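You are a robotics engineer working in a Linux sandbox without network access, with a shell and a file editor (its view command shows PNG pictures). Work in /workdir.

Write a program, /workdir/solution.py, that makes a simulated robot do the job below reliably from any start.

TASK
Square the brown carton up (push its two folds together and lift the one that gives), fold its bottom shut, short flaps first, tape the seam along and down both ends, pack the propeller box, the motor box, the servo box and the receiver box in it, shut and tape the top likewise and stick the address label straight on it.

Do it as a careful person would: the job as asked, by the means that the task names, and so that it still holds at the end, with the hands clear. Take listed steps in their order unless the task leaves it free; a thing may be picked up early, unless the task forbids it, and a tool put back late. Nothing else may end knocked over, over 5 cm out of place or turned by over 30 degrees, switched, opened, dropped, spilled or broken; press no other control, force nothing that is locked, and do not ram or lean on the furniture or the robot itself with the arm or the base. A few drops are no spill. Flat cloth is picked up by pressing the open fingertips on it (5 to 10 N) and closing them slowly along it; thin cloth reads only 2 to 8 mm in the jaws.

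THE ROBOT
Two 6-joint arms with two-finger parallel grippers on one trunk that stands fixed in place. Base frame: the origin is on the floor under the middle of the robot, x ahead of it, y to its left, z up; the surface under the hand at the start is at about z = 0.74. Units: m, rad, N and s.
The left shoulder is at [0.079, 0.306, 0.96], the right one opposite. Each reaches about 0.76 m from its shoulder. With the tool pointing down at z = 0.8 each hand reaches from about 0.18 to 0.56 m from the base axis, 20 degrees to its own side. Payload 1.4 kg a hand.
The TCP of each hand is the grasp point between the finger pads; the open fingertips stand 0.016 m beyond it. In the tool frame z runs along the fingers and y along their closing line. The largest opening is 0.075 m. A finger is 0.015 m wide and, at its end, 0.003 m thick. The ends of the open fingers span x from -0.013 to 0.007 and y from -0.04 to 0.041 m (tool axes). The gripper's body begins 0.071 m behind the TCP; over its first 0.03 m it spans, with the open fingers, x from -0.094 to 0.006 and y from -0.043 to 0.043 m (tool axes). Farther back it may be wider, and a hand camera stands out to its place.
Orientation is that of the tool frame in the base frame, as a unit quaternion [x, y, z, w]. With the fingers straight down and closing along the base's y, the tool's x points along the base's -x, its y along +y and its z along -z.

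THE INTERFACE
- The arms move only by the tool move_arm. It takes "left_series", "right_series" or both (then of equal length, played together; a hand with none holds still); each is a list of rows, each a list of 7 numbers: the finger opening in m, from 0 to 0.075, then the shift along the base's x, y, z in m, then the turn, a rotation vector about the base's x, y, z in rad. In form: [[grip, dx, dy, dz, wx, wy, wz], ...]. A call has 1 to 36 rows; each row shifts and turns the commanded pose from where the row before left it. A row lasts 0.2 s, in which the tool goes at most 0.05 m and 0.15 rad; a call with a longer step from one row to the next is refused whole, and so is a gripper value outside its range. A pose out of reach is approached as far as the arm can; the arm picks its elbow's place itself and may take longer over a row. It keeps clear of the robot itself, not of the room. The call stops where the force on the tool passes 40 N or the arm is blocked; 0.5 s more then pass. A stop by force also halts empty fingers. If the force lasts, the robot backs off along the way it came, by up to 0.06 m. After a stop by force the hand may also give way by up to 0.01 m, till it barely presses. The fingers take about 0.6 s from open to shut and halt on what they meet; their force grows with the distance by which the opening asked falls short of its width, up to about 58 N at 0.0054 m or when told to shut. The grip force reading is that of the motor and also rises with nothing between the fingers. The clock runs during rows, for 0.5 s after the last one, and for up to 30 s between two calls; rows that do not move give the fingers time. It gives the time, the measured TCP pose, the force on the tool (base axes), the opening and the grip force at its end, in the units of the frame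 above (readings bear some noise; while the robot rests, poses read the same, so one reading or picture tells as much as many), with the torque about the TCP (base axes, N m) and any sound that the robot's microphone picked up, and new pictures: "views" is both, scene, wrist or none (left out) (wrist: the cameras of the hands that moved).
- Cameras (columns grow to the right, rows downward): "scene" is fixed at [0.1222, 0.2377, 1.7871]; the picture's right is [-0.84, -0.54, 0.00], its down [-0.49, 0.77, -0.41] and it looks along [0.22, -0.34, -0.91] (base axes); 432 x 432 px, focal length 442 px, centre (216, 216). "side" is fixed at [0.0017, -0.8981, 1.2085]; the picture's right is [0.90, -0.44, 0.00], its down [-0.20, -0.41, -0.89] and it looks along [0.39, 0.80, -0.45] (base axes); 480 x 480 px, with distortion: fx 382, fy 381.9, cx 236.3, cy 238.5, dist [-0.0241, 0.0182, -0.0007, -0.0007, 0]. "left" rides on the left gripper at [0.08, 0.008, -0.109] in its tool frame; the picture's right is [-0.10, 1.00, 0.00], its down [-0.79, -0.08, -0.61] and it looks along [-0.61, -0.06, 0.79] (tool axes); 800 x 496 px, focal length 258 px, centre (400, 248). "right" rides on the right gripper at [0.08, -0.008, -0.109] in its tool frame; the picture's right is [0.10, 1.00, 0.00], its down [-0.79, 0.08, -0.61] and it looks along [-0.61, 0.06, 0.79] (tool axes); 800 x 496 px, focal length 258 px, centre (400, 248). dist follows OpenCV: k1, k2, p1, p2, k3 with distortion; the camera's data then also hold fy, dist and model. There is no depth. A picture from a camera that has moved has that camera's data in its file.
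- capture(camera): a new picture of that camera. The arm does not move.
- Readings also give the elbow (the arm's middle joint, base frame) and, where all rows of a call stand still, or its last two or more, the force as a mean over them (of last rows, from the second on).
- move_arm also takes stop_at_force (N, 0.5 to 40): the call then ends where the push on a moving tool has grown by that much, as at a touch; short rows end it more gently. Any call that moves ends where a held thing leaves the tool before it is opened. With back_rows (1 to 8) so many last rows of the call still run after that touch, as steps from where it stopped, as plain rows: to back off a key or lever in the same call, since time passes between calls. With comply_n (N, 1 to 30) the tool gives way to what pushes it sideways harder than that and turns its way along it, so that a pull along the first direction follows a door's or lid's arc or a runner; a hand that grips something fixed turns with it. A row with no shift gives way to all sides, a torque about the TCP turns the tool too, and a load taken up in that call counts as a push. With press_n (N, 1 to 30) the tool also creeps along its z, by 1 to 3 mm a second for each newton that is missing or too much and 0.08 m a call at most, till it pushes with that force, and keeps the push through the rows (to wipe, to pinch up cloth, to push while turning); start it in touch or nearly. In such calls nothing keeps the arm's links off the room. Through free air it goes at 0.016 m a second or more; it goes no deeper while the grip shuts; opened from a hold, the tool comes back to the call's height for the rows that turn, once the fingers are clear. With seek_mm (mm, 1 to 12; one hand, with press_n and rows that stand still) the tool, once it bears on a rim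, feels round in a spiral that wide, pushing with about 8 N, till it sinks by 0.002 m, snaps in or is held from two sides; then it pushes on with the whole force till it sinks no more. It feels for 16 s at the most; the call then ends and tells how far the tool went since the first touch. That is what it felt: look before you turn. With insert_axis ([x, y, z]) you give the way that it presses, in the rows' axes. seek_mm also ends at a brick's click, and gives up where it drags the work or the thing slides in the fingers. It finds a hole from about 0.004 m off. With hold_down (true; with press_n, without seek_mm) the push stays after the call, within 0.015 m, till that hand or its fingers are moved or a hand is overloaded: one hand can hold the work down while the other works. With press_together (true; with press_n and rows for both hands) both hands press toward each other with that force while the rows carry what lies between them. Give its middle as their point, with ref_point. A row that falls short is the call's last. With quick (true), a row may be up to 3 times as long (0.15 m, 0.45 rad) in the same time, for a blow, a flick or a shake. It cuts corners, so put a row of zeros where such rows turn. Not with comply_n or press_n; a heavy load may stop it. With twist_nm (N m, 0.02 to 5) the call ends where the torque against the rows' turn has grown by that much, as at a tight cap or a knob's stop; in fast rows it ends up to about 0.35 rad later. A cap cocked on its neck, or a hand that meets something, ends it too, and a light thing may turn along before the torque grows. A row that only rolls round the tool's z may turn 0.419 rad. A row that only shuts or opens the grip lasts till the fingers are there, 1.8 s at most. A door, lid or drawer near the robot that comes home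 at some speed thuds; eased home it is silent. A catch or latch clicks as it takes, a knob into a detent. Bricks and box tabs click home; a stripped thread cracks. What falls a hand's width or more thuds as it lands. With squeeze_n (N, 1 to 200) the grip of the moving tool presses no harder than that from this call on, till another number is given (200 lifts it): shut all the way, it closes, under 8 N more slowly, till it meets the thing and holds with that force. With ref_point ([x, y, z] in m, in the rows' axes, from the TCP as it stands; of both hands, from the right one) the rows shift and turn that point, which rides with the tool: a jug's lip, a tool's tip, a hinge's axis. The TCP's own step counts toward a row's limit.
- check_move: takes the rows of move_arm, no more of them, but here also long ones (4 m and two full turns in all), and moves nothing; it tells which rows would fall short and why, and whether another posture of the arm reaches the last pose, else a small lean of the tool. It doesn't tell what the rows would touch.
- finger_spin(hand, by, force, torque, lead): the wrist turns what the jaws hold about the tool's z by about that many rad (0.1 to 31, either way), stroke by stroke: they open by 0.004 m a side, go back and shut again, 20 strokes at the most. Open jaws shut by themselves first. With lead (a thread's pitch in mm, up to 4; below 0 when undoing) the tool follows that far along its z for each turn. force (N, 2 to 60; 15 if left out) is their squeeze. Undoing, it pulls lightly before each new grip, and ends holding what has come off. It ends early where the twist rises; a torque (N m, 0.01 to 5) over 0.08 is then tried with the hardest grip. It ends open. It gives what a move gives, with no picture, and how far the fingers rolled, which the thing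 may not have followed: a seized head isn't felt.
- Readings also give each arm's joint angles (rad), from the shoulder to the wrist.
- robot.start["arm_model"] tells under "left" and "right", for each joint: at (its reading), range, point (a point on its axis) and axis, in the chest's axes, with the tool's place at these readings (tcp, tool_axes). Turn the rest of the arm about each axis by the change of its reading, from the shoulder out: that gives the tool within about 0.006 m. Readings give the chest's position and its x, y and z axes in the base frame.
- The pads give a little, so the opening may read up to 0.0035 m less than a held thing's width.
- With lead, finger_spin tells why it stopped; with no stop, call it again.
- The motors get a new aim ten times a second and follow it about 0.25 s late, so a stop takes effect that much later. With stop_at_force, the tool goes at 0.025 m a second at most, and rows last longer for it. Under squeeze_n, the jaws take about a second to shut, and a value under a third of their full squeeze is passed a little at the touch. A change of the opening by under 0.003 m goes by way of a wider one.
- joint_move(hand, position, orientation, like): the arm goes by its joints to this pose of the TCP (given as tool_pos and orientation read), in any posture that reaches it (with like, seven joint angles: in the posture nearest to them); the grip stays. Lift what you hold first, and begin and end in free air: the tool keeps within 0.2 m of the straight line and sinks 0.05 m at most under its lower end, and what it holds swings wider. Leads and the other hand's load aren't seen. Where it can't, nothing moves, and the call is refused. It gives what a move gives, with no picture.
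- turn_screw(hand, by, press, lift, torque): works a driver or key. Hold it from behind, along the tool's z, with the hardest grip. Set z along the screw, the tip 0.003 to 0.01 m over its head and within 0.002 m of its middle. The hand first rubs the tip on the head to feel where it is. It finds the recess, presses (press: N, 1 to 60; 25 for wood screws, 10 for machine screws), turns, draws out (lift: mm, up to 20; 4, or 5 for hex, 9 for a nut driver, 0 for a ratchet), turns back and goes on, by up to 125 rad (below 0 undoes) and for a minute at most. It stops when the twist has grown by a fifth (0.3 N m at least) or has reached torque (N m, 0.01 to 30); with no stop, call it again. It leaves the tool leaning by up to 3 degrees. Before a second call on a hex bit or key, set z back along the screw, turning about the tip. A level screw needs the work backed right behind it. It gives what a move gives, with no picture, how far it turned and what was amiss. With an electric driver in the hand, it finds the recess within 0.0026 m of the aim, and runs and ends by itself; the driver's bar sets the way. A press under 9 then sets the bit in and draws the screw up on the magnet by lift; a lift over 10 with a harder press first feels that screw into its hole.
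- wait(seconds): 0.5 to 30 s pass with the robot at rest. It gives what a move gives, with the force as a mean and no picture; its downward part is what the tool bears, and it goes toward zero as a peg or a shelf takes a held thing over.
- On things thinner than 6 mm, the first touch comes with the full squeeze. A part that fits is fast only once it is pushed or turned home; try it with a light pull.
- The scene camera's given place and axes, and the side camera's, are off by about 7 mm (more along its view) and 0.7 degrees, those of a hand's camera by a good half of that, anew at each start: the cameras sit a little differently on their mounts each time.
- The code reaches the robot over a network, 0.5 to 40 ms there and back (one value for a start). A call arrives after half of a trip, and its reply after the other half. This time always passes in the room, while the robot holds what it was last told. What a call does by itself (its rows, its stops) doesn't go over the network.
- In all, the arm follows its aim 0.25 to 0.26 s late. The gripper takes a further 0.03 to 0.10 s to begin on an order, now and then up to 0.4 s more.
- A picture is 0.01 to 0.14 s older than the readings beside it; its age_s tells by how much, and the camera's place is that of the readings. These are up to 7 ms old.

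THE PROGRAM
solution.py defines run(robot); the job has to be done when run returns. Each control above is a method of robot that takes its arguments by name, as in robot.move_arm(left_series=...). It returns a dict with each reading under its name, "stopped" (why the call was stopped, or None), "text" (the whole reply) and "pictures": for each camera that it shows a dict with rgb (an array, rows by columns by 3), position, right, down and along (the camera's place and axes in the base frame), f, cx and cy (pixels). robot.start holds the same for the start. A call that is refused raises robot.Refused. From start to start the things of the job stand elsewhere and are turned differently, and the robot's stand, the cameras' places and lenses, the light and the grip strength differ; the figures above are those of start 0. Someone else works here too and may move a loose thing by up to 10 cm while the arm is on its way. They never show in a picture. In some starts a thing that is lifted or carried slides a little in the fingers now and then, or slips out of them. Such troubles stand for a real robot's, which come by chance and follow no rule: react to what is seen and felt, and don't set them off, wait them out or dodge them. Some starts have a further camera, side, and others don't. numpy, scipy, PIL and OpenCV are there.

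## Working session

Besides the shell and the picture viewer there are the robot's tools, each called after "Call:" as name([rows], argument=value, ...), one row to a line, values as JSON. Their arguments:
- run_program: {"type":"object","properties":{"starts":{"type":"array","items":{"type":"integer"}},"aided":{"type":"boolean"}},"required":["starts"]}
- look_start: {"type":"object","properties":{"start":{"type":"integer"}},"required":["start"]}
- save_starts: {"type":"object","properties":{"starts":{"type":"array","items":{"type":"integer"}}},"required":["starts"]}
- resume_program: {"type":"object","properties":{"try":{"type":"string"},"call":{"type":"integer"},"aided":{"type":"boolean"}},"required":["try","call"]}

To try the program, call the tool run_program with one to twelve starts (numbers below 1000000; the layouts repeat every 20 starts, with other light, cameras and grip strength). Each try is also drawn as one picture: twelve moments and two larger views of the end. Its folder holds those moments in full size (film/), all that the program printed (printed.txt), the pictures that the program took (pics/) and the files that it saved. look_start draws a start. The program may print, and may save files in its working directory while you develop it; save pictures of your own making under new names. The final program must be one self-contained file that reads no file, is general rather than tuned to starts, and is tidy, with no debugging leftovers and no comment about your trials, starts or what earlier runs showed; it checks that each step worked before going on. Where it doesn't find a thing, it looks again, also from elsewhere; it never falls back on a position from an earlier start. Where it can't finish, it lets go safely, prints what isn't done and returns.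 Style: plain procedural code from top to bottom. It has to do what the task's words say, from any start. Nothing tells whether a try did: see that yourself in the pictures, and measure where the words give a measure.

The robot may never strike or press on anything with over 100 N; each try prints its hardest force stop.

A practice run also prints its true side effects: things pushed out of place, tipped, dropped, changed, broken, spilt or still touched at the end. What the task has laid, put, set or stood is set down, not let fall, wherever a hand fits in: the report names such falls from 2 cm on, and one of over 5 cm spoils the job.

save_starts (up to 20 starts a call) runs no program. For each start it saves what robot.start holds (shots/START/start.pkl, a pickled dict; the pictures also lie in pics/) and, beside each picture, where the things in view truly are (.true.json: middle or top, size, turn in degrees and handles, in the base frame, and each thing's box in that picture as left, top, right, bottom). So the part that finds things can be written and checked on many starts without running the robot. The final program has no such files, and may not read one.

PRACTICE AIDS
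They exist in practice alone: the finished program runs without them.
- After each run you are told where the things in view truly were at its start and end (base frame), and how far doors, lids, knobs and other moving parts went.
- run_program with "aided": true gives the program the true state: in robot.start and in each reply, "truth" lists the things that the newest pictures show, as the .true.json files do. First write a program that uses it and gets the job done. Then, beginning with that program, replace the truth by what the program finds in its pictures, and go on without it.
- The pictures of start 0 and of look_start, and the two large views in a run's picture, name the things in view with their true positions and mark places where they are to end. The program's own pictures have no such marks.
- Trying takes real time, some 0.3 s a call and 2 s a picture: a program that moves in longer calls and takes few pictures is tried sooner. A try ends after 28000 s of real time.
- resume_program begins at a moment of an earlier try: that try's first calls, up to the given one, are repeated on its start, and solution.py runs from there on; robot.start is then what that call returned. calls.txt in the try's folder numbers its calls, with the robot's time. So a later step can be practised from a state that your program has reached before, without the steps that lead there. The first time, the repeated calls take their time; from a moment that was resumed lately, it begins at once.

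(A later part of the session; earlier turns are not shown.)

```bash
cd /workdir; cat dev/tape.py dev/devtools.py dev/tt.py; cat solution.py
```

```text
from flaps import *

ROLL, ROLLER = np.array([0.0325, 0.0096, 0]), np.array([0.138, -0.0525, 0])
SHIFT_HOLD = pose([-0.075, -0.012, -0.003], aim(-Z, -X))
WORK_HOLD = pose([-0.05, -0.012, -0.003], rot(Y, -10) @ aim(-Z, X))
GUN_BALLS = np.array([*[[*(ROLL + rot(Z, a) @ (0.028 * X)), 0.031] for a in range(0, 360, 60)], [*ROLLER, 0.029], [0.1, -0.03, 0, 0.029],
                      [0.07, -0.03, 0, 0.029], [-0.005, -0.025, -0.015, 0.022], [-0.005, 0.003, -0.015, 0.022],
                      *[[h, -0.012, 0, 0.018] for h in (-0.13, -0.1, -0.07, -0.04)]])


def gun_blocks(G):
    return [block(G, (-0.022, -0.045, -0.03), (0.087, 0.064, 0.029)), block(G, (0.06, -0.066, -0.03), (0.152, 0, 0.027)),
            block(G, (-0.146, -0.023, -0.03), (-0.02, -0.001, 0.018))]


def take_gun(G, hold):
    T = G @ hold
    above = shifted(T, 0.06 * Z)
    travel("right", above, 0.05)
    lead = settle({"right": above})["right"]
    go("right", shifted(T, lead), speed=0.08)
    settle({"right": T})
    go("right", aimed("right"), grip=0, squeeze_n=200)
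    del S["world"]["gun"]
    S["load"]["right"] = np.c_[apply(inv(hold), GUN_BALLS[:, :3]), GUN_BALLS[:, 3]]


def put_gun(G, hold):
    T = G @ hold
    above = shifted(T, 0.02 * Z)
    lead = settle({"right": above})["right"]
    go("right", shifted(T, lead - 0.004 * Z), speed=0.04)
    go("right", aimed("right"), aimed("right"), grip=0.05)
    go("right", shifted(T, 0.07 * Z), speed=0.1)
    S["load"]["right"] = np.zeros((0, 4))
    S["world"]["gun"] = gun_blocks(G)


def gun_at(F, y, z, angle):
    """The gun's pose with its roller here in the seam's plane and its handle raised by this angle from the way it goes."""
    R = rot(X, angle) @ np.column_stack([-Y, Z, -X])
    return F @ pose([0, y, z] - R @ ROLLER, R)


def flaps_held(F, top, height, push=0):
    return bearing("left", F @ tip([0, 0.075, top + BOARD + 0.004 + height], axes(-90, 42, 0)), -push * Z)


def carton_held(F, top, height, push=0):
    return bearing("left", F @ tip([0.05, 0.035, top + BOARD + 0.004 + height], axes(-120, 45, -35)), push * (0.15 * F[:3, 1] - Z))


def press_down(place, F, top, opening, push):
    """Lower the left hand onto the carton's top till it bears on it with this force."""
    above = place(F, top, 0.06)
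    travel("left", above, opening)
    lead = settle({"left": above})["left"]
    go("left", *[shifted(place(F, top, h, p), lead) for h, p in ((0.035, 0), (0.015, 4), (0, 5), (0, push))], speed=0.05)


def let_up(place, F, top):
    go("left", place(F, top, 0.01), place(F, top, 0.05), speed=0.1)


def roller_aim(F, y, z, facing, angle, push, off=0):
    """The aim that presses the roller on this point of the carton, whose normal is tilted to the left by facing."""
    roller, middle = apply(inv(S["hold"]), [ROLLER, ROLL])
    normal = rot(X, -facing) @ Z
    T = gun_at(F, *([y, z] + (0.012 + off) * normal[1:]), angle) @ S["hold"]
    T = bearing("right", shifted(T, F[:3, :3] @ S["lead"]), 4.5 * Z, middle)
    return bearing("right", T, -push * F[:3, :3] @ normal, roller)


def roll(F, *steps, speed=0.04):
    """Take the roller through these steps, keeping it over the seam. Gives its place on the carton."""
    go("right", *[roller_aim(F, *step) for step in steps], speed=speed, spin=0.4)
    now = apply(inv(F) @ measured("right") @ inv(S["hold"]), ROLLER)
    S["lead"][0] -= 0.6 * now[0]
    DBG[0](steps[-1], now, S["lead"])
    return now


def tape_on(F, top):
    """Hold the flaps shut, start the tape on the right end and roll it up over the edge onto them."""
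    up = top + BOARD
    lead = S["lead"] = np.zeros(3)
    travel("right", roller_aim(F, -END, up - 0.065, -90, 120, 0, 0.04), pace=0.7)
    press_down(flaps_held, F, top, 0.06, 13)
    lead[2] = up - 0.065 - roll(F, (-END, up - 0.065, -90, 120, 0, 0.015))[2]
    roll(F, (-END, up - 0.065, -90, 120, 0, 0.004))
    roll(F, (-END, up - 0.065, -90, 120, 8))
    wall = roll(F, (-END, up - 0.02, -90, 120, 8))[1]
    if not any(roll(F, (-END, up + rise, -90, 112, 7))[1] > wall + 0.014 for rise in (-0.006, 0, 0.006, 0.012, 0.018, 0.024)):
        raise Trouble("the roller does not climb onto the carton")
    lead[2] = 0
    roll(F, (-END + 0.02, up, 0, 100, 0, 0.004))
    roll(F, (-END + 0.02, up, 0, 95, 0, -0.003), (-END + 0.024, up, 0, 90, 9))
    roll(F, (-0.07, up, 0, 82, 9))
    if roll(F, (-0.04, up, 0, 80, 9))[1] < -0.07:
        raise Trouble("the roller does not run along the seam")
    let_up(flaps_held, F, top)
    travel("left", parking("left"))


def tape_along(F, top):
    up, low = top + BOARD, 26 if top > 0.15 else 34
    roll(F, (0.02, up, 0, 60, 9))
    S["lead"][1] = 0.08 - roll(F, (0.08, up, 0, low, 8))[1]
    press_down(carton_held, F, top, 0, 18)


def tape_off(F, top):
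    """Roll the tape on to the left end and down it, and cut it there."""
    up, low = top + BOARD, 26 if top > 0.15 else 34
    level = roll(F, (0.095, up, 0, low, 8))[2]
    if not any(roll(F, (END + beyond, up, 0, low, 7))[2] < level - 0.012 for beyond in (-0.008, 0, 0.008, 0.016, 0.024)):
        raise Trouble("the roller does not leave the top")
    edge, S["lead"][1] = level - 0.012, 0
    S["lead"][2] = edge - 0.024 - roll(F, (END, edge - 0.024, 90, low, 0, 0.004))[2]
    roll(F, (END, edge - 0.024, 90, low, 0, -0.004), (END, edge - 0.028, 90, low, 8), speed=0.03)
    roll(F, (END, edge - 0.045, 90, low, 8), speed=0.03)
    roll(F, (END, edge - 0.062, 90, low, 8), speed=0.03)
    DBG[0]('down')
    roll(F, (END, edge - 0.062, 90, low, 0))
    let_up(carton_held, F, top)
    travel("left", parking("left"))
    roll(F, (END, edge - 0.062, 90, 66, 1))
    roll(F, (END, up - 0.04, 90, 66, 0, 0.06), (END, up + 0.06, 90, 70, 0, 0.06), speed=0.1)
"""Development only: logging wrapper round the robot, checkpoints."""
import pickle, time, os, sys, glob, numpy as np
from core import *
from motion import *
np.set_printoptions(precision=4, suppress=True, linewidth=200)
KNOWN=('t','stops so far','left_','right_','chest','truth','pictures','text','stopped','taken','left joints allow','right joints allow')
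class Logged:
    def __init__(s, robot):
        s.r=robot; s.out=open('log.txt','w',buffering=1); s.std=sys.stdout; sys.stdout=s.out; s.start=robot.start; s.Refused=robot.Refused; s.log=[]; s.n=0; s.t0=time.time(); s.quiet=False
    def keep(s,name,kw,r):
        e={k:v for k,v in r.items() if k!='pictures'}
        e['pictures']={c:{k:v for k,v in p.items() if k!='rgb'} for c,p in r.get('pictures',{}).items()}
        if 'truth' in r:
            S['truth']=r['truth']; S.setdefault('known',{}).update({t['name']:t for t in r['truth']})
        with open('log.pkl','ab') as f: pickle.dump((s.n,name,kw,e,{k:v for k,v in S.items() if k not in('robot','reading','truth')}),f)
        for c,p in r.get('pictures',{}).items(): cv2.imwrite(f'p{s.n:03d}_{c}.png',p['rgb'][...,::-1],[cv2.IMWRITE_PNG_COMPRESSION,1])
    def __getattr__(s,name):
        f=getattr(s.r,name)
        def g(**kw):
            r=f(**kw); s.n+=1; s.keep(name,kw,r)
            if name!='capture':
                extra={k:v for k,v in r.items() if not (k=='t' or k.startswith(KNOWN[1:]))}
                out=f"#{s.n} t={r.get('t')} "
                for h in HANDS:
                    if h+'_series' in kw or kw.get('hand')==h:
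                        T=truly(h,as_read(h,r),S['error'][h]); A=aimed(h)
                        out+=f"{h[0].upper()} e={np.round((T[:3,3]-A[:3,3])*1000).astype(int)} a={np.degrees(apart(A,T)[1]):.1f} F={np.round(r[h+'_force']).astype(int)} g={r[h+'_finger_gap']} "
                if r.get('stopped'): out+=' STOP '+str(r['stopped']).replace('the force on the tool ','').replace('stopped in ','').split(';')[0][:90]
                if extra: out+=' '+str(extra)
                if not s.quiet or extra or r.get('stopped'): print(out)
            return r
        return g
def thing(name):
    return S['known'].get(name)
def angles(tag=''):
    if 'truth' not in S: return
    print('   ',tag,' '.join(sorted(''.join(w[0] for w in t['name'].split()[2:4]).upper()+'=%d'%t['now'] for t in S['truth'] if 'now' in t)), [v for k,v in (thing('brown carton') or {}).items() if k in('centre','yaw','tilt')])
def snap(*cams):
    out=[S['robot'].capture(camera=c) for c in cams if c in S['mount']]
    print('    pics',S['robot'].n,cams)
def mark(tag):
    S['mark']=tag; S['reading']=S['robot'].wait(seconds=0.5)
    print('== MARK',tag,'call',S['robot'].n,'wall %.0f'%(time.time()-S['robot'].t0))
def boot(robot,run=None,call=None):
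    """Begin afresh, or pick up S from that call of that run."""
    L=Logged(robot); r=robot.start
    if run:
        with open(sorted(glob.glob(f'/workdir/runs/{run}*'))[0]+'/log.pkl','rb') as f:
            while True:
                e=pickle.load(f)
                if e[0]==call: break
        S.update(e[4]); S.setdefault('place',np.array([0.3827,-0.122,-0.2183])); S.update(robot=L,reading=r); L.n=call
        import plan; S.setdefault('world',{'room':plan.room_blocks(frame0())}); S.setdefault('load',{h:np.zeros((0,4)) for h in HANDS})
        print('resumed; off by',[np.round(np.subtract(r[h+'_tool_pos'],e[3].get(h+'_tool_pos',r[h+'_tool_pos']))*1e3,1) for h in HANDS])
    else: begin(L)
    L.keep('start',{},r)
def st(tag='',cam='scene'):
    snap(cam); c=thing('brown carton'); K=frame0()
    print('      ',tag,'wall',thing('brown carton left wall')['now'],c['centre'],c['yaw'],c['tilt'],*[np.round(apply(inv(K)@measured(h),[-0.0025,0,0.016])*1e3).astype(int) for h in HANDS],' '.join(sorted(''.join(w[0] for w in t['name'].split()[2:4]).upper()+'=%d'%t['now'] for t in S['truth'] if 'flap' in t['name'] and abs(t['now'])>=1)))
def frame0():
    x,y,yaw=S['place']; return pose([x,y,TABLE],turn(yaw*Z))
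def carton_from(truth):
    """True carton pose: origin at the walls' middle, x to the front wall, y to the left wall, z to the top."""
    A,B=[],[]; W={'front':(0.08675,0),'back':(-0.08675,0),'left':(0,0.12175),'right':(0,-0.12175)}
    for t in truth:
        w=t['name'].split()
        if w[:2]!=['brown','carton']: continue
        if len(w)==2: A.append((0.08675,0,0)); B.append(t['centre'])
        elif w[-1]=='wall': A.append((*W[w[2]],0)); B.append(t['centre'])
        elif w[-1]=='flap': A.append((*W[w[2]],(1 if w[3]=='top' else -1)*(0.0505 if w[2] in('front','back') else 0.047))); B.append(t['pivot'])
    A,B=np.array(A,float),np.array(B,float)
    R=Rotation.align_vectors(B-B.mean(0),A-A.mean(0))[0].as_matrix()
    return pose(B.mean(0)-R@A.mean(0),R)
def flaps_of(truth):
    return ' '.join(sorted(''.join(w[0] for w in t['name'].split()[2:4]).upper()+'=%.0f'%t['now'] for t in truth if 'now' in t and t['name'].startswith('brown') and (abs(t['now'])>=1.5) and ('wall' not in t['name'] or abs(t['now']-90)>1.5)))
def tc(tag='',cams=('scene',)):
    snap(*cams); C=carton_from(S['truth'])
    yaw=np.arctan2(-C[0,1],C[1,1]); R=turn(-yaw*Z)@C[:3,:3]
    print('      ',tag,'at',np.round(C[:3,3]-[0,0,TABLE],3),'yaw %.1f phi %.1f side %.1f'%(np.degrees(yaw),np.degrees(np.arctan2(R[0,2],R[2,2]))%360,np.degrees(np.arcsin(R[2,1]))),flaps_of(S['truth']))
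    return C
def true_gun():
    t=thing('red tape gun'); return pose(t['centre'],rot(Z,t['yaw']))
def on_walls():
    """The hands' parts in the frames of the true end walls: along the wall, out of it, up."""
    T={t['name']:t for t in S['known'].values()}; C=carton_from(S['truth']); out=''
    names={t['name'] for t in S['truth']}
    for h,s in (('left',1),('right',-1)):
        w=T[f'brown carton {h} wall']; a=np.radians(w['now'])
        L,R=(np.array(T[f'brown carton {k} wall']['centre']) for k in ('left','right'))
        f,b=np.array(T['brown carton']['centre']),np.array(T['brown carton back wall']['centre'])
        x=unit(b-f); z=unit(np.cross(x,L-R)); W=pose(w['centre'],np.column_stack([x,s*np.cross(z,x),z]))
        M=measured(h); g=gap(h)/2
        loc=lambda p:(apply(M,p)-W[:3,3])@W[:3,:3]
        from body import hand_parts
        P=loc(np.vstack(hand_parts(h,gap(h))[1:4:2]+hand_parts(h,gap(h))[4:])); P=P[(abs(P[:,0])<0.1)&(abs(P[:,2])<0.14)]
        out+=f" {h[0]} tips {np.round(loc([[-0.0025,y,0.016] for y in ((-g,g) if h=='left' else (0,))])*1e3).astype(int).tolist()} body {np.round(P[P[:,1].argmin()]*1e3).astype(int) if len(P) else ''} aerr {np.degrees(rotvec(M[:3,:3]@aimed(h)[:3,:3].T)).round(1)}"
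    print('           ',out)
from devtools import *
from tape import *
P=apply(inv(WORK_HOLD),ROLLER); r=0.012
def roller(): return apply(inv(S['F'])@measured('right'),P)
def show(tag,cams=('side',)):
    tc(tag,cams); g=[t for t in S['truth'] if 'gun' in t['name']]
    G=measured('right')@inv(WORK_HOLD)
    print('        roller',(roller()*1e3).round(),'true-meas',g and (S['F'][:3,:3].T@(g[0]['centre']-G[:3,3])*1e3).round(),'M',np.round(S['F'][:3,:3].T@S['reading']['right_moment'],2))
def at(y,z,a,fy=0,fz=0,x=0):
    F=S['F']; T=shifted(gun_at(F,y,z,a),x*F[:3,0])@WORK_HOLD
    W=bearing('right',T,4.5*Z,apply(inv(WORK_HOLD),[0.03,0,0]))
    return bearing('right',W,F[:3,:3]@[0,fy,fz],P)
def spy(point,d):
    best=None
    for roll in range(0,360,15):
        T=pose(point+d,aim(-d,Y)@rot(Z,roll)@rot(X,-15))@inv(S['mount']['left']); q,room=joints('left',T)
        c=gauge('left')(*balls('left',q,0.075)).min()
        sc=min(room,0.15)+min(c,0.06)*5
        if best is None or sc>best[0]: best=(sc,T)
    print('spy',best[0]); travel('left',best[1],0.075)
import sys; sys.path.insert(0,'/workdir/dev')
from tt import *
def run(robot):
    boot(robot,'051',220); robot=S['robot']; top=0.1863; robot.quiet=True
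    C=tc('taped'); F=S['F']=frame(*C[:2,3],heading(C)); S['world']['carton']=carton_blocks(F,top,90,90,90,90)
    G2=S['G']
    travel('right',shifted(G2@WORK_HOLD,0.05*Z),pace=0.7)
    put_gun(shifted(G2,[0.03,-0.0,0]),WORK_HOLD); travel('right',parking('right')); mark('gun down')
    t=thing('address label'); print(t,thing('label feeder'))
    L=pose(t['centre'],rot(Z,t['yaw'])); f=thing('label feeder'); S['world']['feeder']=[block(frame(*f['centre'][:2],np.radians(f['yaw'])),(-0.07,-0.07,0),(0.07,0.07,0.08))]
    for d in ([-0.17,0.0,0.06],[-0.12,0.13,0.06],[-0.06,0.02,0.17],[-0.1,-0.12,0.08]):
        try: spy(L[:3,3]+[-0.02,0,0],np.array(d)); snap('left')
        except Trouble as e: print(e)
```

```bash
cd /workdir; cat dev/cam.py dev/body.py dev/fit.py dev/survey.py
```

```text
from core import *


def view_of(picture):
    """A picture with its camera's pose as a matrix."""
    R = np.column_stack([picture["right"], picture["down"], picture["along"]])
    u, _, vt = np.linalg.svd(R)
    return dict(rgb=picture["rgb"], T=pose(picture["position"], u @ vt), f=picture["f"], fy=picture.get("fy", picture["f"]),
                c=np.array([picture["cx"], picture["cy"]]) - 0.5, dist=picture.get("dist"))


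def project(view, points, T=None):
    T = view["T"] if T is None else T
    p = (np.asarray(points, float) - T[:3, 3]) @ T[:3, :3]
    n = p[..., :2] / np.maximum(p[..., 2:], 0.005)
    if view["dist"] is not None:
        r2 = np.minimum((n ** 2).sum(-1, keepdims=True), 2)
        n = n * (1 + view["dist"][0] * r2 + view["dist"][1] * r2 * r2)
    return n * [view["f"], view["fy"]] + view["c"]


def on_plane(view, pixels, height):
    n = (np.asarray(pixels, float) - view["c"]) / [view["f"], view["fy"]]
    rays = np.concatenate([n, np.ones(n.shape[:-1] + (1,))], -1) @ view["T"][:3, :3].T
    return view["T"][:3, 3] + rays * ((height - view["T"][2, 3]) / np.minimum(rays[..., 2:], -1e-3))


def sample(image, pixels):
    p = np.asarray(pixels, np.float32)
    flat = p.reshape(-1, p.shape[-2], 2) if p.ndim > 2 else p[None]
    out = cv2.remap(image, flat[..., 0], flat[..., 1], cv2.INTER_LINEAR, borderMode=cv2.BORDER_REPLICATE)
    return out.reshape(p.shape[:-1] + image.shape[2:])
from cam import *


def cuboid(lo, hi):
    return np.array([[x, y, z] for x in (lo[0], hi[0]) for y in (lo[1], hi[1]) for z in (lo[2], hi[2])], float)


def barrel(a, b, radius, n=8):
    R = aim(np.subtract(b, a), [0.31, 0.52, 0.79])
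    ring = radius * np.array([np.cos(t) * R[:, 0] + np.sin(t) * R[:, 1] for t in np.arange(n) * 2 * np.pi / n])
    return np.vstack([ring + a, ring + b])


def hand_parts(hand, opening):
    """Convex pieces of a hand, as corner points in the tool frame."""
    parts = []
    for s in (-1, 1):
        g = opening / 2
        parts.append(np.array([[x, s * (g + y), z] for x, y, z in (
            (0.006, 0, 0.016), (-0.011, 0, 0.016), (0.006, 0.003, 0.016), (-0.011, 0.003, 0.016), (0.006, 0.008, -0.008),
            (0.006, 0, -0.06), (0.006, 0.022, -0.06), (-0.05, 0, -0.045), (-0.05, 0.022, -0.06), (-0.05, 0, -0.06))]))
        parts.append(cuboid((-0.094, s * (g - 0.015), -0.067), (0.006, s * (g + 0.022), -0.056)))
    parts.append(cuboid((-0.078, -0.043, -0.093), (-0.011, 0.043, -0.064)))
    parts.append(barrel((-0.0445, 0, -0.09), (-0.0445, 0, -0.2), 0.031))
    y = 0.008 if hand == "left" else -0.008
    parts.append(barrel((0.083, y, -0.112), (0.1, y, -0.134), 0.018))
    parts.append(barrel((0.09, y, -0.125), (-0.02, 0, -0.14), 0.006, 4))
    return parts


def arm_parts(hand, T, opening):
    """Convex pieces of a whole arm in the base frame, for this tool pose."""
    q = joints(hand, T)[0]
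    shoulder, elbow, first, second, _ = links(hand, q)
    across = turn(q[0] * Z) @ Y
    out = -np.cross(across, unit(second - first))
    bent = elbow + 0.06 * np.cross(unit(first - elbow), across)
    return [apply(T, p) for p in hand_parts(hand, opening)] + [
        barrel(second + 0.03 * out, second + 0.078 * out, 0.033), barrel(first, second + 0.04 * out - 0.03 * unit(second - first), 0.03),
        barrel(first - 0.035 * across, first + 0.035 * across, 0.035), barrel(first, bent, 0.038),
        barrel(elbow, bent, 0.05), barrel(shoulder, elbow, 0.042)]


def paint(view, parts, grow=0, T=None):
    """The picture's mask of these convex pieces."""
    T = view["T"] if T is None else T
    mask = np.zeros(view["rgb"].shape[:2], np.uint8)
    for part in parts:
        part = part[(part - T[:3, 3]) @ T[:3, 2] > 0.015]
        if len(part) > 2:
            cv2.fillConvexPoly(mask, cv2.convexHull(np.clip(project(view, part, T), -4000, 4000).round().astype(np.int32)), 1)
    return cv2.dilate(mask, cv2.getStructuringElement(cv2.MORPH_ELLIPSE, (2 * grow + 1,) * 2)) if grow else mask
from body import *

LONG, WIDE, HIGH, BOARD, FLAP = 0.24, 0.17, 0.101, 0.0035, 0.085


def prepare(view, grey=None):
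    """Add white-balanced colour measures to a view. grey is the table's colour in this camera."""
    rgb = cv2.GaussianBlur(view["rgb"].astype(np.float32), (0, 0), 0.6)
    if grey is None:
        spots = np.array([[x, y, TABLE] for x in np.arange(0.22, 0.62, 0.01) for y in np.arange(-0.5, 0.2, 0.01)])
        spots = spots[(spots - view["T"][:3, 3]) @ view["T"][:3, 2] > 0.03]
        px = project(view, spots)
        px = px[((px > 0) & (px < np.array(rgb.shape[1::-1]) - 1)).all(1)]
        c = sample(rgb, px) + 1
        warm = np.log(c[:, 0] / c[:, 2])
        c = c[(c[:, 1] > 0.8 * np.median(c[:, 1])) & (np.abs(np.log(c[:, 0] * c[:, 2] / c[:, 1] ** 2)) < 0.2) & (warm > -0.1)]
        warm = np.log(c[:, 0] / c[:, 2])
        grey = np.median(c[warm < np.percentile(warm, 10) + 0.15], 0)
    view["grey"] = grey
    view["lin"] = lin = (rgb / grey).astype(np.float32)
    log = np.log(lin + 0.03)
    view["u"], view["w"] = u, w = log[..., 0] - log[..., 1], log[..., 1] - log[..., 2]
    warm = lin[..., 0] - lin[..., 2]
    view["card"] = np.dstack([warm, ramp(u, 0.08, 0.16) * ramp(w, 0.08, 0.18) * ramp(w - u, -0.25, -0.1) * ramp(w - 2 * u, 0.45, 0.25) * ramp(warm, 0.1, 0.2)])
    return view


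def ramp(x, a, b):
    return np.clip((x - a) / (b - a), 0, 1).astype(np.float32)


def rim_samples(view, T, faces, hidden, step=7):
    """Points on the outline of these quadrilaterals as seen from T: face, corner, and part of the way to the next."""
    scale = 3
    px = project(view, faces, T)
    front = (((faces - T[:3, 3]) @ T[:3, 2]) > 0.01).all(1)
    h, w = hidden.shape
    cover = np.zeros((h * scale, w * scale), np.uint8)
    for face, quad, whole in zip(faces, px, front):
        if not whole:
            fine = np.linspace(face, np.roll(face, -1, 0), 30).reshape(-1, 3)
            quad = project(view, fine[(fine - T[:3, 3]) @ T[:3, 2] > 0.01], T)
        if len(quad) > 2:
            cv2.fillConvexPoly(cover, cv2.convexHull(((quad + 0.5) * scale).astype(np.int32)), 1)
    picks = []
    for i, face in enumerate(faces):
        for k in range(4):
            n = int(np.clip(np.linalg.norm(px[i, k] - px[i, (k + 1) % 4]) / step, 2, 60))
            picks += [(i, k, t) for t in (np.arange(n) + 0.5) / n]
    picks = np.array(picks)
    i, k = picks[:, 0].astype(int), picks[:, 1].astype(int)
    P = rim_points(faces, picks)
    p = project(view, P, T)
    along = project(view, P + 1e-3 * (faces[i, (k + 1) % 4] - faces[i, k]), T) - p
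    normal = along[:, ::-1] * [1, -1] / (np.linalg.norm(along, axis=1, keepdims=True) + 1e-12)
    inward = project(view, P + 1e-2 * (faces[i].mean(1) - P), T) - p
    normal *= np.where((normal * inward).sum(1) > 0, -1, 1)[:, None]
    ok = ((P - T[:3, 3]) @ T[:3, 2] > 0.02) & ((p > 3) & (p < [w - 4, h - 4])).all(1)
    ok &= sample(cover, (p + 1.5 * normal + 0.5) * scale) == 0
    ok &= sample(cover, (p - 2 * normal + 0.5) * scale) == 1
    ok &= sample(hidden, p) == 0
    return picks[ok], p[ok], normal[ok]


def rim_points(faces, picks):
    i, k, t = picks[:, 0].astype(int), picks[:, 1].astype(int), picks[:, 2:]
    return faces[i, k] * (1 - t) + faces[i, (k + 1) % 4] * t


def find_rim(image, hidden, p, normal, reach):
    """Where, along each normal, the thing ends. image holds a colour contrast and how like the thing each pixel is."""
    d = np.arange(-reach - 3, reach + 3.01, 0.5)
    px = p[:, None] + d[:, None] * normal[:, None]
    level, like = np.moveaxis(sample(image, px), -1, 0)
    blind = (sample(hidden, px) > 0) | ((px < 1) | (px > np.array(hidden.shape[::-1]) - 2)).any(-1)
    n = len(d) - 12
    inside = sum(level[:, j:j + n] for j in (1, 2, 3, 4)) / 4
    outside = sum(level[:, j:j + n] for j in (8, 9, 10, 11)) / 4
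    score = (inside - outside) / (np.abs(inside) + 0.1) * like[:, 2:2 + n] * ~(blind[:, :n] | blind[:, 12:])
    best = (score * np.exp(-0.5 * (d[6:-6] / reach) ** 2)).argmax(1)
    rows = np.arange(len(p))[:, None]
    near = best[:, None] + np.arange(2, 11)
    slope = np.maximum(level[rows, near - 1] - level[rows, near + 1], 0) ** 2 + 1e-9
    return (slope * d[near]).sum(1) / slope.sum(1), ramp(score[rows[:, 0], best], 0.2, 0.45)


def fit_outline(scene, x, spread, views, reaches, key="card"):
    """Fit x so that the faces of scene(x) = (faces, camera poses) have the outline that the views show.

    Returns x, its covariance, and for each view the rim points expected and those found where expected."""
    start, x, spread = np.array(x, float), np.array(x, float), np.array(spread, float)
    for reach in reaches:
        faces, cameras = scene(x)
        found = []
        for view, T in zip(views, cameras):
            picks, p, normal = rim_samples(view, T, faces, view["hidden"])
            shift, weight = find_rim(view[key], view["hidden"], p, normal, reach) if len(p) else (np.zeros(0),) * 2
            found.append((picks, p + shift[:, None] * normal, normal, weight))

        def misses(x):
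            faces, cameras = scene(x)
            return [((project(v, rim_points(faces, f[0]), T) - f[1]) * f[2]).sum(1) for v, T, f in zip(views, cameras, found)]

        weight = np.concatenate([f[3] for f in found])
        now = np.concatenate(misses(x))
        J = np.column_stack([(np.concatenate(misses(x + 1e-3 * e)) - now) / 1e-3 for e in np.diag(spread)])
        step = np.zeros(len(x))
        for scale in (reach / 2, reach / 3, reach / 4, reach / 4):
            w = weight / (1 + ((now + J @ step) / scale) ** 2) ** 2 / max(1, reach / 4) ** 2
            H = J.T @ (w[:, None] * J) + np.eye(len(x))
            step = -np.linalg.solve(H, J.T @ (w * now) + (x - start) / spread)
        x = x + step * spread
    tally = np.array([(len(m), ((np.abs(m) < 1.5) & (f[3] > 0.3)).sum()) for m, f in zip(misses(x), found)])
    return x, np.linalg.inv(H) * np.outer(spread, spread), tally


def nudge(x):
    return pose(x[:3], turn(x[3:6]))
from fit import *
from motion import *

BEAM = cuboid((-0.07, -0.44, 0.79), (0.158, 0.44, 0.862))
POST = barrel((-0.047, 0, 0.86), (-0.047, 0, 1.7), 0.03)
TIPS = np.array([[0.005, -0.039, 0.015], [0.005, 0.039, 0.015]])


def frame(x, y, yaw, z=TABLE):
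    return pose([x, y, z], turn(yaw * Z))


def look(camera):
    """A new picture with its corrected camera pose, its colour measures and a mask of the robot."""
    return seen(camera, S["robot"].capture(camera=camera)["pictures"][camera])


def seen(camera, picture):
    view = view_of(picture)
    view["camera"] = camera
    view["T"] = measured(camera) @ S["mount"][camera] if camera in HANDS else S["mount"][camera]
    prepare(view, S["grey"].get(camera))
    others = [p for h in HANDS if h != camera for p in arm_parts(h, measured(h), gap(h))]
    view["hidden"] = paint(view, others + [BEAM, POST], 16 if camera in HANDS else 5)
    if camera in HANDS:
        view["read"] = as_read(camera)
        view["hidden"] |= paint(view, [apply(measured(camera), p) for p in hand_parts(camera, gap(camera))[:6]], 14)
    return view


def flat_faces():
    """The upper layer of the flat carton. Its middle is the origin, y points to the left fold, x to the top flaps."""
    left, slot = (LONG + WIDE) / 2 + 0.0016, (LONG - WIDE) / 2

    def quad(y0, y1, x0, x1):
        return [[x, y, np.interp(y, [slot, left], [0.0135, 0.007])] for x, y in ((x0, y0), (x0, y1), (x1, y1), (x1, y0))]

    faces = [quad(slot, left, -0.047, 0.047), quad(-left, slot, -HIGH / 2, HIGH / 2)]
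    for s in (-1, 1):
        faces += [quad(slot + 0.0033, left - 0.0037, s * 0.047, s * 0.1358), quad(0.0037 - left, slot - 0.0033, s * HIGH / 2, s * 0.1358)]
    return np.array(faces)


def table_map(view, image, height, step=0.005):
    """The picture laid out on a level plane: its values, where they are known, and the places of the cells."""
    cells = np.dstack([*np.meshgrid(np.arange(-0.05, 0.9, step), np.arange(-0.85, 0.5, step), indexing="ij")])
    cells = np.dstack([cells, np.full(cells.shape[:2], height)])
    px = project(view, cells)
    known = ((cells - view["T"][:3, 3]) @ view["T"][:3, 2] > 0.03) & ((px > 1) & (px < np.array(image.shape[1::-1]) - 2)).all(-1)
    return sample(image, px), known & (sample(view["hidden"], px) == 0), cells


def match_flat(view, near=None):
    """The place (x, y, yaw) where the flat carton's outline best covers the brown of a picture, and how well."""
    like, known, cells = table_map(view, view["card"][..., 1], TABLE + 0.01)
    vote = ((2 * like - 1) * known).astype(np.float32)
    allowed = (cells[..., 0] > 0.15) & (cells[..., 0] < 0.7) & (np.abs(cells[..., 1]) < 0.5)
    if near is not None:
        allowed &= np.linalg.norm(cells[..., :2] - near[:2], axis=-1) < 0.13
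    grid = np.dstack(np.meshgrid(*[np.arange(-58, 59) * 0.005] * 2, indexing="ij"))
    best = (-np.inf,)
    for yaw in np.radians(np.arange(-45, 46, 3)) if near is None else near[2] + np.radians(np.arange(-15, 16, 3)):
        beyond = (np.abs(grid @ turn(yaw * Z)[:2, :2]) - [0.1358, 0.205]).max(-1)
        kernel = np.where(beyond < 0, np.where(beyond > -0.025, 1, 0.3), np.where(beyond < 0.025, -1, 0)).astype(np.float32)
        score = np.where(allowed, cv2.filter2D(vote, -1, kernel / np.abs(kernel).sum(), borderType=cv2.BORDER_CONSTANT), -1)
        k = np.unravel_index(score.argmax(), score.shape)
        if score[k] > best[0]:
            best = (score[k], np.array([*cells[k][:2], yaw]))
    return best[1], best[0]


def find_flat(view):
    place, score = match_flat(view)
    place, _, tally = fit_outline(lambda x: (apply(frame(*x), flat_faces()), [view["T"]]), place, [0.02, 0.02, 0.1], [view], (6, 4, 3, 2))
    return place, score, tally[0]


def sweep(hand, q0, q1, pace=1):
    """The rows that take the arm from one set of joint angles to another."""
    fine = [links(hand, q0 + s * (q1 - q0))[-1] for s in np.linspace(0, 1, 13)]
    n = int(np.ceil(12 * max(max(d / 0.046, a / 0.14) for d, a in map(apart, fine, fine[1:])) / pace)) or 1
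    return [links(hand, q0 + s * (q1 - q0))[-1] for s in np.arange(1, n + 1) / n]


def parking(hand):
    return pose([0.27, 0.42 if hand == "left" else -0.5, 0.98], aim([0.15, 0, -1], -X))


def viewpoints(hand, K, count):
    """Joint angles, as unlike as may be, from which the hand's camera sees the flat carton at K, with free ways between them."""
    def roomy(T):
        P = np.vstack(arm_parts(hand, T, OPEN)[:-2])
        return (P[:, 2].min() > 0.845 and apply(inv(K), P)[:, 0].max() < 0.24 and np.maximum(P[:, 0] - 0.19, P[:, 2] - 0.9).min() > 0
                and np.hypot(P[:, 0] + 0.047, P[:, 1]).min() > 0.14 and (P[:, 1].max() < 0.24 if hand == "right" else P[:, 1].min() > -0.32))

    chance, pool = np.random.default_rng(0), []
    for _ in range(2500):
        d = chance.uniform([-0.25, -0.33, 0.19], [0.15, 0.33, 0.42])
        R = aim(-d, Y) @ rot(Z, chance.uniform(0, 360)) @ rot(X, chance.uniform(-30, 0)) @ rot(Y, chance.uniform(-25, 25))
        T = pose(K[:3, 3] + d, R) @ inv(S["mount"][hand])
        q, room = joints(hand, T)
        if np.linalg.norm(d) < 0.45 and room > 0.12 and roomy(T):
            pool.append(q)
    home = joints(hand, parking(hand))[0]
    pool, chosen = np.array(pool), []
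    while len(chosen) < count and len(pool):
        spread = np.min([np.linalg.norm((pool - q) * [2, 2, 2, 1, 1.3, 0.5], axis=1) for q in chosen or [home]], 0)
        k = spread.argmax() if chosen else spread.argmin()
        if all(roomy(links(hand, q + s * (pool[k] - q))[-1]) for q in chosen + [home] for s in (0.3, 0.7)):
            chosen.append(pool[k])
        pool = np.delete(pool, k, 0)
    order = [home]
    while chosen:
        order.append(chosen.pop(np.argmin([np.abs(q - order[-1]).max() for q in chosen])))
    return order[1:]


def sight(view, place):
    """The camera's pose relative to the flat carton, with its covariance, or None if the outline does not fit."""
    faces = flat_faces()
    T = inv(frame(*match_flat(view, place)[0])) @ view["T"]
    wide = view["camera"] in HANDS
    x, C, tally = fit_outline(lambda x: (faces, [T @ nudge(x)]), np.zeros(6), [0.03] * 3 + [0.1 if wide else 0.03] * 3, [view],
                              (24, 18, 12, 8, 5, 3, 3, 2) if wide else (4, 3, 2, 2))
    if tally[0, 1] > max(30, 0.6 * tally[0, 0]):
        return view["camera"], view.get("read"), T @ nudge(x), C


def fingertips(hand, views):
    """Where the corners of the open fingertips show in the hand's camera, or None."""
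    red = np.percentile([v["rgb"][..., 0] for v in views], 75, axis=0).astype(np.float32)
    tips = []
    for u, v in project(views[0], TIPS, S["mount"][hand]):
        x0, y0 = int(u) - 28, int(v) - 32
        patch = cv2.resize(red[y0:y0 + 64, x0:x0 + 56], None, fx=4, fy=4, interpolation=cv2.INTER_CUBIC)
        dark, light = np.percentile(patch[-40:], 15), np.median(patch[:40])
        if light < 1.8 * dark:
            return None
        labels = cv2.connectedComponents((patch < 0.45 * dark + 0.55 * light).astype(np.uint8))[1]
        ys, xs = np.nonzero(labels == np.bincount(labels[-1][labels[-1] > 0]).argmax())
        if ys.min() < 8:
            return None
        tips.append([x0 + (xs[ys < ys.min() + 8].mean() + 0.5) / 4 - 0.5, y0 + ys.min() / 4 - 0.5])
    return views[0], np.array(tips)


def calibrate(sightings, tips, place, mounts):
    """Fit the arms' errors, the cameras' mounts and the carton's place to the sightings."""
    cameras = (*HANDS, "scene")
    spread = np.r_[[0.1, 0.1, 0.3], [0.015, 0.015, 0.02, 0.045, 0.03, 0.05, 0.005, 0.005, 0.005] * 2,
                   ([0.004] * 3 + [0.007] * 3) * 2, [0.008] * 3 + [0.012] * 3]
    slack = np.diag([0.0012] * 3 + [0.005] * 3) ** 2
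    whiten = [np.linalg.inv(np.linalg.cholesky(C + slack * (c in HANDS))) for c, _, _, C in sightings]
    middle = {h: pose([0.33, BASE[h][1] / 2, 0.87], aim(-Z, -X)) for h in HANDS}

    def split(y):
        x = y * spread
        error = {h: np.r_[e[:6], e[6:] + (middle[h] - truly(h, middle[h], e))[:3, 3] + e[6:]] for h, e in zip(HANDS, x[3:21].reshape(2, 9))}
        return place + x[:3], error, {c: mounts[c] @ nudge(n) for c, n in zip(cameras, x[21:].reshape(3, 6))}

    def misses(y):
        at, error, mount = split(y)
        out = []
        for (c, read, T, _), W in zip(sightings, whiten):
            D = inv(frame(*at) @ T) @ (truly(c, read, error[c]) @ mount[c] if c in HANDS else mount[c])
            out.append(W @ np.r_[D[:3, 3], rotvec(D[:3, :3])])
        out += [(project(t[0], TIPS, mount[h]) - t[1]).ravel() / 1.2 for h, t in tips.items() if t]
        return np.concatenate(out + [y])

    y = np.zeros(len(spread))
    for step in range(4):
        r = misses(y)
        if step < 2:
            J = np.column_stack([(misses(y + 1e-3 * e) - r) / 1e-3 for e in np.eye(len(y))])
        misfit = np.sqrt((r[:6 * len(sightings)].reshape(-1, 6) ** 2).mean(1))
        weight = np.ones(len(r))
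        weight[:6 * len(sightings)] = np.repeat(1 / np.sqrt(1 + (step > 0) * (misfit / 2) ** 4), 6)
        y -= np.linalg.lstsq(J * weight[:, None], r * weight, rcond=None)[0]
    at, S["error"], mount = split(y)
    S["mount"].update(mount)
    return at, misfit


def survey(count=8):
    """Look at the flat carton from many sides to learn how the arms and cameras truly stand. Gives the carton's place."""
    mounts = dict(S["mount"])
    go_both([parking("left")], [parking("right")], {h: OPEN for h in HANDS})
    scene = look("scene")
    S["grey"]["scene"] = scene["grey"]
    guess = place = find_flat(scene)[0]
    sightings, tips = [s for s in [sight(scene, place)] if s], {}
    for hand in HANDS:
        views = []
        for q in viewpoints(hand, frame(*place), count):
            play({hand: sweep(hand, joints(hand, aimed(hand))[0], q)})
            views.append(look(hand))
            found = sight(views[-1], place)
            if found:
                sightings.append(found)
                place, misfit = calibrate(sightings, tips, guess, mounts)
            print(hand, bool(found), place, np.round(misfit, 1))
        S["grey"][hand] = np.median([v["grey"] for v in views], 0)
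        tips[hand] = fingertips(hand, views)
        play({hand: sweep(hand, joints(hand, aimed(hand))[0], joints(hand, parking(hand))[0])})
    place, misfit = calibrate(sightings, tips, guess, mounts)
    print(place, np.round(misfit, 1), {h: t and t[1] for h, t in tips.items()})
    for c in mounts:
        D = inv(mounts[c]) @ S["mount"][c]
        print(c, np.round(S["error"].get(c, 0) * np.r_[[57.3] * 6, [1e3] * 3], 1), np.round(D[:3, 3] * 1e3, 1), np.round(np.degrees(rotvec(D[:3, :3])), 2))
    return place
```

```bash
cd /workdir; cat runs/021_start2/solution.py; echo ------; cat runs/048_start2/solution.py; echo -----; cat runs/047_start2/solution.py; cat dev/L dev/V dev/dry.py; cat dev/t_lay.py; python3 dev/t_lay.py
```

```text
import sys; sys.path.insert(0,'/workdir/dev')
from devtools import *
from survey import *
def run(robot):
    boot(robot,'008',43); K=frame(*S['place']); c,a=K[:3,0],K[:3,1]; S['robot'].quiet=True
    lean=lambda d: rot(c,d)@aim(-Z,-c)
    RL=lean(-32); g=0.045
    P=lambda y,z:apply(K,[0,y,z])
    outer=np.array([-0.0025,-g/2,0.016]); inner=np.array([-0.0025,g/2,0.016]); mid=np.array([-0.0025,0,0.016])
    at=lambda p,R,q: pose(p-R@q,R)
    H=lambda: [np.round(apply(inv(K)@measured(h),q)*1e3,1) for h,q in zip(HANDS,(mid,outer))]
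    go('right',shifted(aimed('right'),0.05*Z)); go('right',at(P(-0.216,0.03),lean(30),outer),grip=g)
    zl,zr=-0.0026,0.0002
    tests=((0,0.0055,24),)
    for hl,hr,F in tests:
        y0=apply(inv(K),thing('brown carton')['centre'])[1]-0.085
        G={'left':tip(P(y0+0.209,zl+hl),RL),'right':at(P(y0-0.213,zr+hr),lean(30),outer)}
        go_both([G['left']],[G['right']],speed=0.05); settle(G,0.0008,3)
        G={'left':shifted(G['left'],-0.002*a),'right':shifted(G['right'],0.005*a)}
        go_both([shifted(aimed('left'),-0.006*a)],[shifted(aimed('right'),0.007*a)],speed=0.03); print((hl,hr,F),H())
        lead={h:aimed(h)[:3,3]-G[h][:3,3] for h in HANDS}
        def both(up,F):
            return bearing('left',shifted(G['left'],lead['left']),-F*a-2*Z),bearing('right',shifted(G['right'],lead['right']+up*Z),F*a,outer)
        go_both(*zip(*[both(*p) for p in ((0,4),(0,F))]),speed=0.05,spin=0.2); print(H())
        go_both(*zip(*[both(*p) for p in ((0.012,F),)]),speed=0.03,spin=0.2); st()
        opened=thing('brown carton left wall')['now']>3
        if (hl,hr,F)==tests[-1]: break
        go_both(*zip(*[both(*p) for p in ((0.006,10),(-0.002,8),(-0.002,0))]),speed=0.05,spin=0.2)
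        go_both([shifted(aimed('left'),0.007*a)],[shifted(aimed('right'),-0.025*a)],speed=0.05); st('after')
    if not opened: return
    S['robot'].quiet=False
    def both(d,F,s=0,up=0):
        s=s*(0.1+y0)-y0; lam=np.interp(d,[30,80],[30,40]); e=np.interp(d,[45,90],[0.002,0.026])
        t=np.radians(d); sl=np.radians(max(d,90-lam))
        p=P(-0.037-s-0.17*np.cos(t)+e*np.cos(sl),0.003+up+0.17*np.sin(t)-e*np.sin(sl))
        return bearing('left',tip(P(0.207-s,zl+up),RL),-F*a-2*Z*(up==0)),bearing('right',at(p,lean(lam),outer),F*a+1*Z,outer)
    for seq in ([(8,20),(12,16),(20,12),(30,9)],[(45,6),(60,4)],[(62,4,0,0.012),(70,3,0.5,0.012),(80,2,1,0.012)],[(90,2,1,0.004)]):
        go_both(*zip(*[both(*p) for p in seq]),speed=0.06,spin=0.2); st(seq[-1]); print(H()); snap('side')
    s=0.1
    def top(d,F,up=0):
        t=np.radians(d); lam=(180-d)/2-5
        return bearing('right',at(P(-0.035-s-0.17*np.cos(t)+np.interp(d,[90,150],[0.033,0.031]),0.007+0.17*np.sin(t)+up),lean(lam),inner),-F*Z,inner)
    go('right',top(90,8),speed=0.04); st('pressed'); snap('side')
    go('left',tip(P(0.235-s,0.02),RL),tip(P(0.27-s,0.1),RL),tip(P(0.33,0.2),lean(-10)),speed=0.1); st('left away'); mark('held')
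    if thing('brown carton left wall')['now']<70: return
    for most in (120,140,150):
        go('right',*[top(d,np.interp(d,[100,130],[8,3])) for d in np.linspace(90,most,7)],speed=0.08); st(('bent',most)); snap('side')
        go('right',*[top(d,np.interp(d,[100,130],[8,3])) for d in np.linspace(most,90,7)],speed=0.08); st('back')
    go('right',top(90,0),top(90,0,0.05),speed=0.05); st('free'); snap('side'); mark('free')
------
import sys; sys.path.insert(0,'/workdir/dev')
from tt import *
import tape
def standing(tag,*flaps):
    C=tc(tag); F=S['F']=frame(*C[:2,3],heading(C)); S['world']['carton']=carton_blocks(F,0.1863,*flaps); return F
def run(robot):
    boot(robot,'047',151); robot=S['robot']; top=0.1863; robot.quiet=True
    G=pose([0.3497,-0.4614,0.769],rot(Z,-13))
    F=standing('long',53,53,90,90)
    travel('left',parking('left')); travel('right',pose([0.3,-0.46,0.93],aim(-Z,-X)),OPEN); snap('right')
    if 'dry' not in os.getcwd(): G=true_gun()
    S['world']['gun']=gun_blocks(G)
    for d in range(0,90,5):
        G2=G@pose(ROLL)@pose([0,0,0],rot(Z,d))@pose(-ROLL)
        if joints('right',G2@WORK_HOLD)[1]>0.15: break
    take_gun(G,SHIFT_HOLD)
    go('right',shifted(G@SHIFT_HOLD,0.025*Z),speed=0.06)
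    go('right',shifted(G2@SHIFT_HOLD,0.025*Z),speed=0.1)
    put_gun(G2,SHIFT_HOLD); snap('right')
    G2=S['G']=true_gun() if 'dry' not in os.getcwd() else G2
    take_gun(G2,WORK_HOLD); S['hold']=WORK_HOLD
    go('right',shifted(G2@WORK_HOLD,0.05*Z),speed=0.06); mark('gun')
    def dbg(*a):
        print(*[np.round(v,3) for v in a if not isinstance(v,str)],S['reading'].get('heard'))
        if isinstance(a[0],str): show(a[0],('scene','side')); mark(a[0])
    tape.dbg=dbg
    tape_seam(F,top); mark('taped')
    F=standing('taped',90,90,90,90)
    travel('right',shifted(G2@WORK_HOLD,0.1*Z),pace=0.7)
    spy(apply(F,[0,END,top-0.03]),F[:3,:3]@[0.1,0.22,0.1]); show('spy',('left','side','scene'))
-----
import sys; sys.path.insert(0,'/workdir/dev')
from tt import *
import tape
def standing(tag,*flaps):
    C=tc(tag); F=S['F']=frame(*C[:2,3],heading(C)); S['world']['carton']=carton_blocks(F,0.1863,*flaps); return F
def run(robot):
    boot(robot,'021',90); robot=S['robot']; top=0.1863; robot.quiet=True
    G=pose([0.3497,-0.4614,0.769],rot(Z,-13))
    DBG[0]=lambda a,m: (tc(f'{np.round(a,2)} {np.round(m*1e3).astype(int).tolist()}'),len(a)>1 and on_walls())
    tumble(tc(),np.array([0.38,-0.15,np.radians(3)]),False)
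    F=standing('up') if 'dry' not in os.getcwd() else frame(0.38,-0.15,0.05); mark('up0')
    set_square(F,top,np.array([0.37,-0.15,np.radians(30)]))
    F=standing('up') if 'dry' not in os.getcwd() else frame(0.37,-0.15,0.52); S['F']=F; mark('up')
    assert 'dry' in os.getcwd() or abs(thing('brown carton left wall')['now']-90)<7
    crease(short_pose,F,top,(0,15,30,50,70,90,110,130,150),3,20); F=standing('short',0,0,85,85) if 'dry' not in os.getcwd() else F; mark('short')
    crease(long_pose,F,top,(0,10,20,35,50,70,90),5,25); F=standing('long',53,53,90,90) if 'dry' not in os.getcwd() else F; mark('long')
    travel('left',parking('left')); travel('right',pose([0.3,-0.46,0.93],aim(-Z,-X)),OPEN); snap('right')
    if 'dry' not in os.getcwd(): G=true_gun()
    S['world']['gun']=gun_blocks(G)
    for d in range(0,90,5):
        G2=G@pose(ROLL)@pose([0,0,0],rot(Z,d))@pose(-ROLL)
        if joints('right',G2@WORK_HOLD)[1]>0.15: break
    take_gun(G,SHIFT_HOLD)
    go('right',shifted(G@SHIFT_HOLD,0.025*Z),speed=0.06)
    go('right',shifted(G2@SHIFT_HOLD,0.025*Z),speed=0.1)
    put_gun(G2,SHIFT_HOLD); snap('right')
    G2=S['G']=true_gun() if 'dry' not in os.getcwd() else G2
    take_gun(G2,WORK_HOLD); S['hold']=WORK_HOLD
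    go('right',shifted(G2@WORK_HOLD,0.05*Z),speed=0.06); mark('gun')
    def dbg(*a):
        print(*[np.round(v,3) for v in a if not isinstance(v,str)],S['reading'].get('heard'))
        if isinstance(a[0],str): show(a[0],('scene','side')); mark(a[0])
    tape.dbg=dbg
    tape_seam(F,top); mark('taped')
    F=standing('taped',90,90,90,90)
    travel('right',shifted(G2@WORK_HOLD,0.1*Z),pace=0.7)
    spy(apply(F,[0,END,top-0.03]),F[:3,:3]@[0.1,0.22,0.1]); show('spy',('left','side','scene'))
#!/bin/bash
d=$(ls -d /workdir/runs/${1:-*}* | tail -1); grep -v "^left True\|^right True\|^    pics" $d/log.txt | cut -c1-260
#!/bin/bash
cd /workdir; dev/L; python3 dev/mont.py L "$@" 2>&1 | tail -1
"""dry.py RUN CALL: run solution.py against a robot that tracks perfectly and sees nothing new."""
import sys,os,pickle,glob,runpy
sys.path.insert(0,'/workdir/dev')
from devtools import *
run,call=sys.argv[1],int(sys.argv[2])
last={};truth=None
with open(sorted(glob.glob(f'/workdir/runs/{run}*'))[0]+'/log.pkl','rb') as f:
    while True:
        e=pickle.load(f); last.update({k:v for k,v in e[3].items() if k!='pictures'})
        if e[0]==call: break
class Fake:
    Refused=ValueError
    def __init__(s):
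        s.start=dict(last,pictures={},stopped=None,text=''); s.T={h:e[4]['sent'][h] for h in HANDS}; s.r=dict(s.start); s.r.pop('heard',None); s.r.pop('arm_model',None)
    def move_arm(s,**kw):
        for h in HANDS:
            for row in kw.get(h+'_series',[]):
                s.T[h]=pose(s.T[h][:3,3]+row[1:4],turn(row[4:])@s.T[h][:3,:3]); s.r[h+'_finger_gap']=row[0]
            s.r[h+'_tool_pos']=list(s.T[h][:3,3]); s.r[h+'_orientation']=list(Rotation.from_matrix(s.T[h][:3,:3]).as_quat())
        s.r['t']=round(s.r['t']+0.5+0.2*max(len(kw.get(h+'_series',[])) for h in HANDS),1)
        return dict(s.r)
    def wait(s,seconds): return dict(s.r)
    def capture(s,camera): return dict(pictures={},truth=last['truth'])
os.makedirs('/workdir/tmp/dry',exist_ok=True); os.chdir('/workdir/tmp/dry')
if os.path.exists('log.pkl'): os.remove('log.pkl')
out=sys.stdout
try:
    runpy.run_path('/workdir/solution.py')['run'](Fake()); print('dry run ok, t =',S['reading']['t'],file=out)
except BaseException:
    import traceback; sys.stdout.flush(); print(open("log.txt").read()[-600:],file=out); print(traceback.format_exc()[-900:].replace("np.float64",""),file=out); sys.exit(1)
import json,glob,pickle,numpy as np
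from survey import *
LAY={}
for n in range(20):
    th={}
    for f in glob.glob(f'/workdir/shots/{n}/pics/*.true.json'):
        for t in json.load(open(f))['things']: th[t['name']]=t
    c=th['brown carton']; yaw=np.radians(c['yaw']+90); o=apply(frame(*c['centre'][:2],yaw),[0,-0.085,0]); K=frame(*o[:2],yaw)
    LAY[n]=(K,th)
if __name__=='__main__':
  for n,(K,th) in LAY.items():
    yaw=np.degrees(np.arctan2(K[1,0],K[0,0]))
    s=f'{n:2d} K {K[0,3]:.3f} {K[1,3]:.3f} {yaw:4.0f} |'
    for k in('motor box','servo box','receiver box','propeller box','address label','red tape gun'):
        if k in th:
            p=apply(inv(K),th[k]['centre']); s+=f" {k[:3]} {p[0]*1e3:4.0f} {p[1]*1e3:4.0f} {(th[k]['yaw']-yaw+180)%360-180:4.0f}|"
        else: s+=' '+k[:3]+' '*15+'|'
    print(s)
 0 K 0.332 -0.271  -13 | mot -136  246  -55| ser  -67  402  -78| rec   26  300  172| pro  200    1  -92| add  123  351  -90| red               |
 1 K 0.332 -0.071  -13 | mot -136  408  -83| ser   -4  259  -16| rec  -13  348  -67| pro  200    1  -92| add  123  351  -90| red   36 -341   10|
 2 K 0.382 -0.121  -13 | mot -143  276   95| ser  -15  395  -53| rec   19  287  128| pro  200    1  -92| add  123  351  -90| red               |
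 3 K 0.439 -0.170  -19 | mot -168  284  107| ser -105  392 -159| rec  -51  270   58| pro  192   19  -86| add  129  326  -62| red               |
 4 K 0.297 -0.222   -8 | mot  -28  279  -97| ser   49  276  -95| rec  -17  412  -83| pro  210   86 -104| add  207  338 -108| red               |
 5 K 0.336 -0.197   -1 | mot  -10  260 -107| ser   57  441   -5| rec   74  321  102| pro  192  -15 -104| add  209  377 -119| red               |
 6 K 0.453 -0.179   -9 | mot  -49  308   21| ser -135  433  -89| rec  -29  419  158| pro  178   -8  -96| add  140  333  -83| red    1 -275  -16|
 7 K 0.332 -0.171  -13 | mot   26  271   77| ser -142  377   26| rec    9  421   69| pro  200    1  -92| add  123  351  -90| red               |
 8 K 0.338 -0.140   -9 | mot  -25  288   12| ser  -86  400  -54| rec   25  383   97| pro  189 -119   84| add  158  322  -62| red               |
 9 K 0.332 -0.221  -13 | mot -110  364  -79| ser   -3  405  177| rec   15  315  -22| pro  200    1  -92| add  123  351  -90| red               |
10 K 0.396 -0.180  -18 | mot -123  270   26| ser -115  412  147| rec   -5  311  140| pro  183   23  -87| add  125  372 -112| red   46 -285    2|
11 K 0.308 -0.128  -17 | mot -163  276  -91| ser -106  366   84| rec  -45  273  101| pro  172   14  -88| add   95  393 -104| red               |
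12 K 0.458 -0.183  -12 | mot -154  236  104| ser -132  420 -102| rec  -49  270 -157| pro  172    4  -93| add   95  319  -68| red               |
13 K 0.341 -0.180  -18 | mot  -81  309   88| ser   48  295   87| rec -109  411  145| pro  202  -25  -87| add  134  418  -95| red               |
14 K 0.363 -0.288   -5 | mot  -57  278  -84| ser -109  408   63| rec   46  365  -47| pro  166  -13 -100| add  207  286  -94| red               |
15 K 0.363 -0.050   -3 | mot  172  372 -171| ser   67  332  -96| rec  -59  291  159| pro  213  -82 -103| add  269  294  -92| red  -28 -297   -4|
16 K 0.257 -0.232   -3 | mot    6  299  -79| ser   88  335 -104| rec   -6  403  -15| pro  192  -58 -104| add  245  339 -104| red               |
17 K 0.382 -0.221  -13 | mot    3  427 -123| ser -146  424   93| rec  -53  279    7| pro  200    1  -92| add  123  351  -90| red               |
18 K 0.317 -0.201    5 | mot  -19  275  127| ser  138  407 -104| rec   89  280  -23| pro  197   46  -89| add  244  292 -135| red   -4 -276   -2|
19 K 0.382 -0.221  -13 | mot -113  251 -131| ser -148  403 -115| rec   17  426   99| pro  200    1  -92| add  123  351  -90| red               |
```

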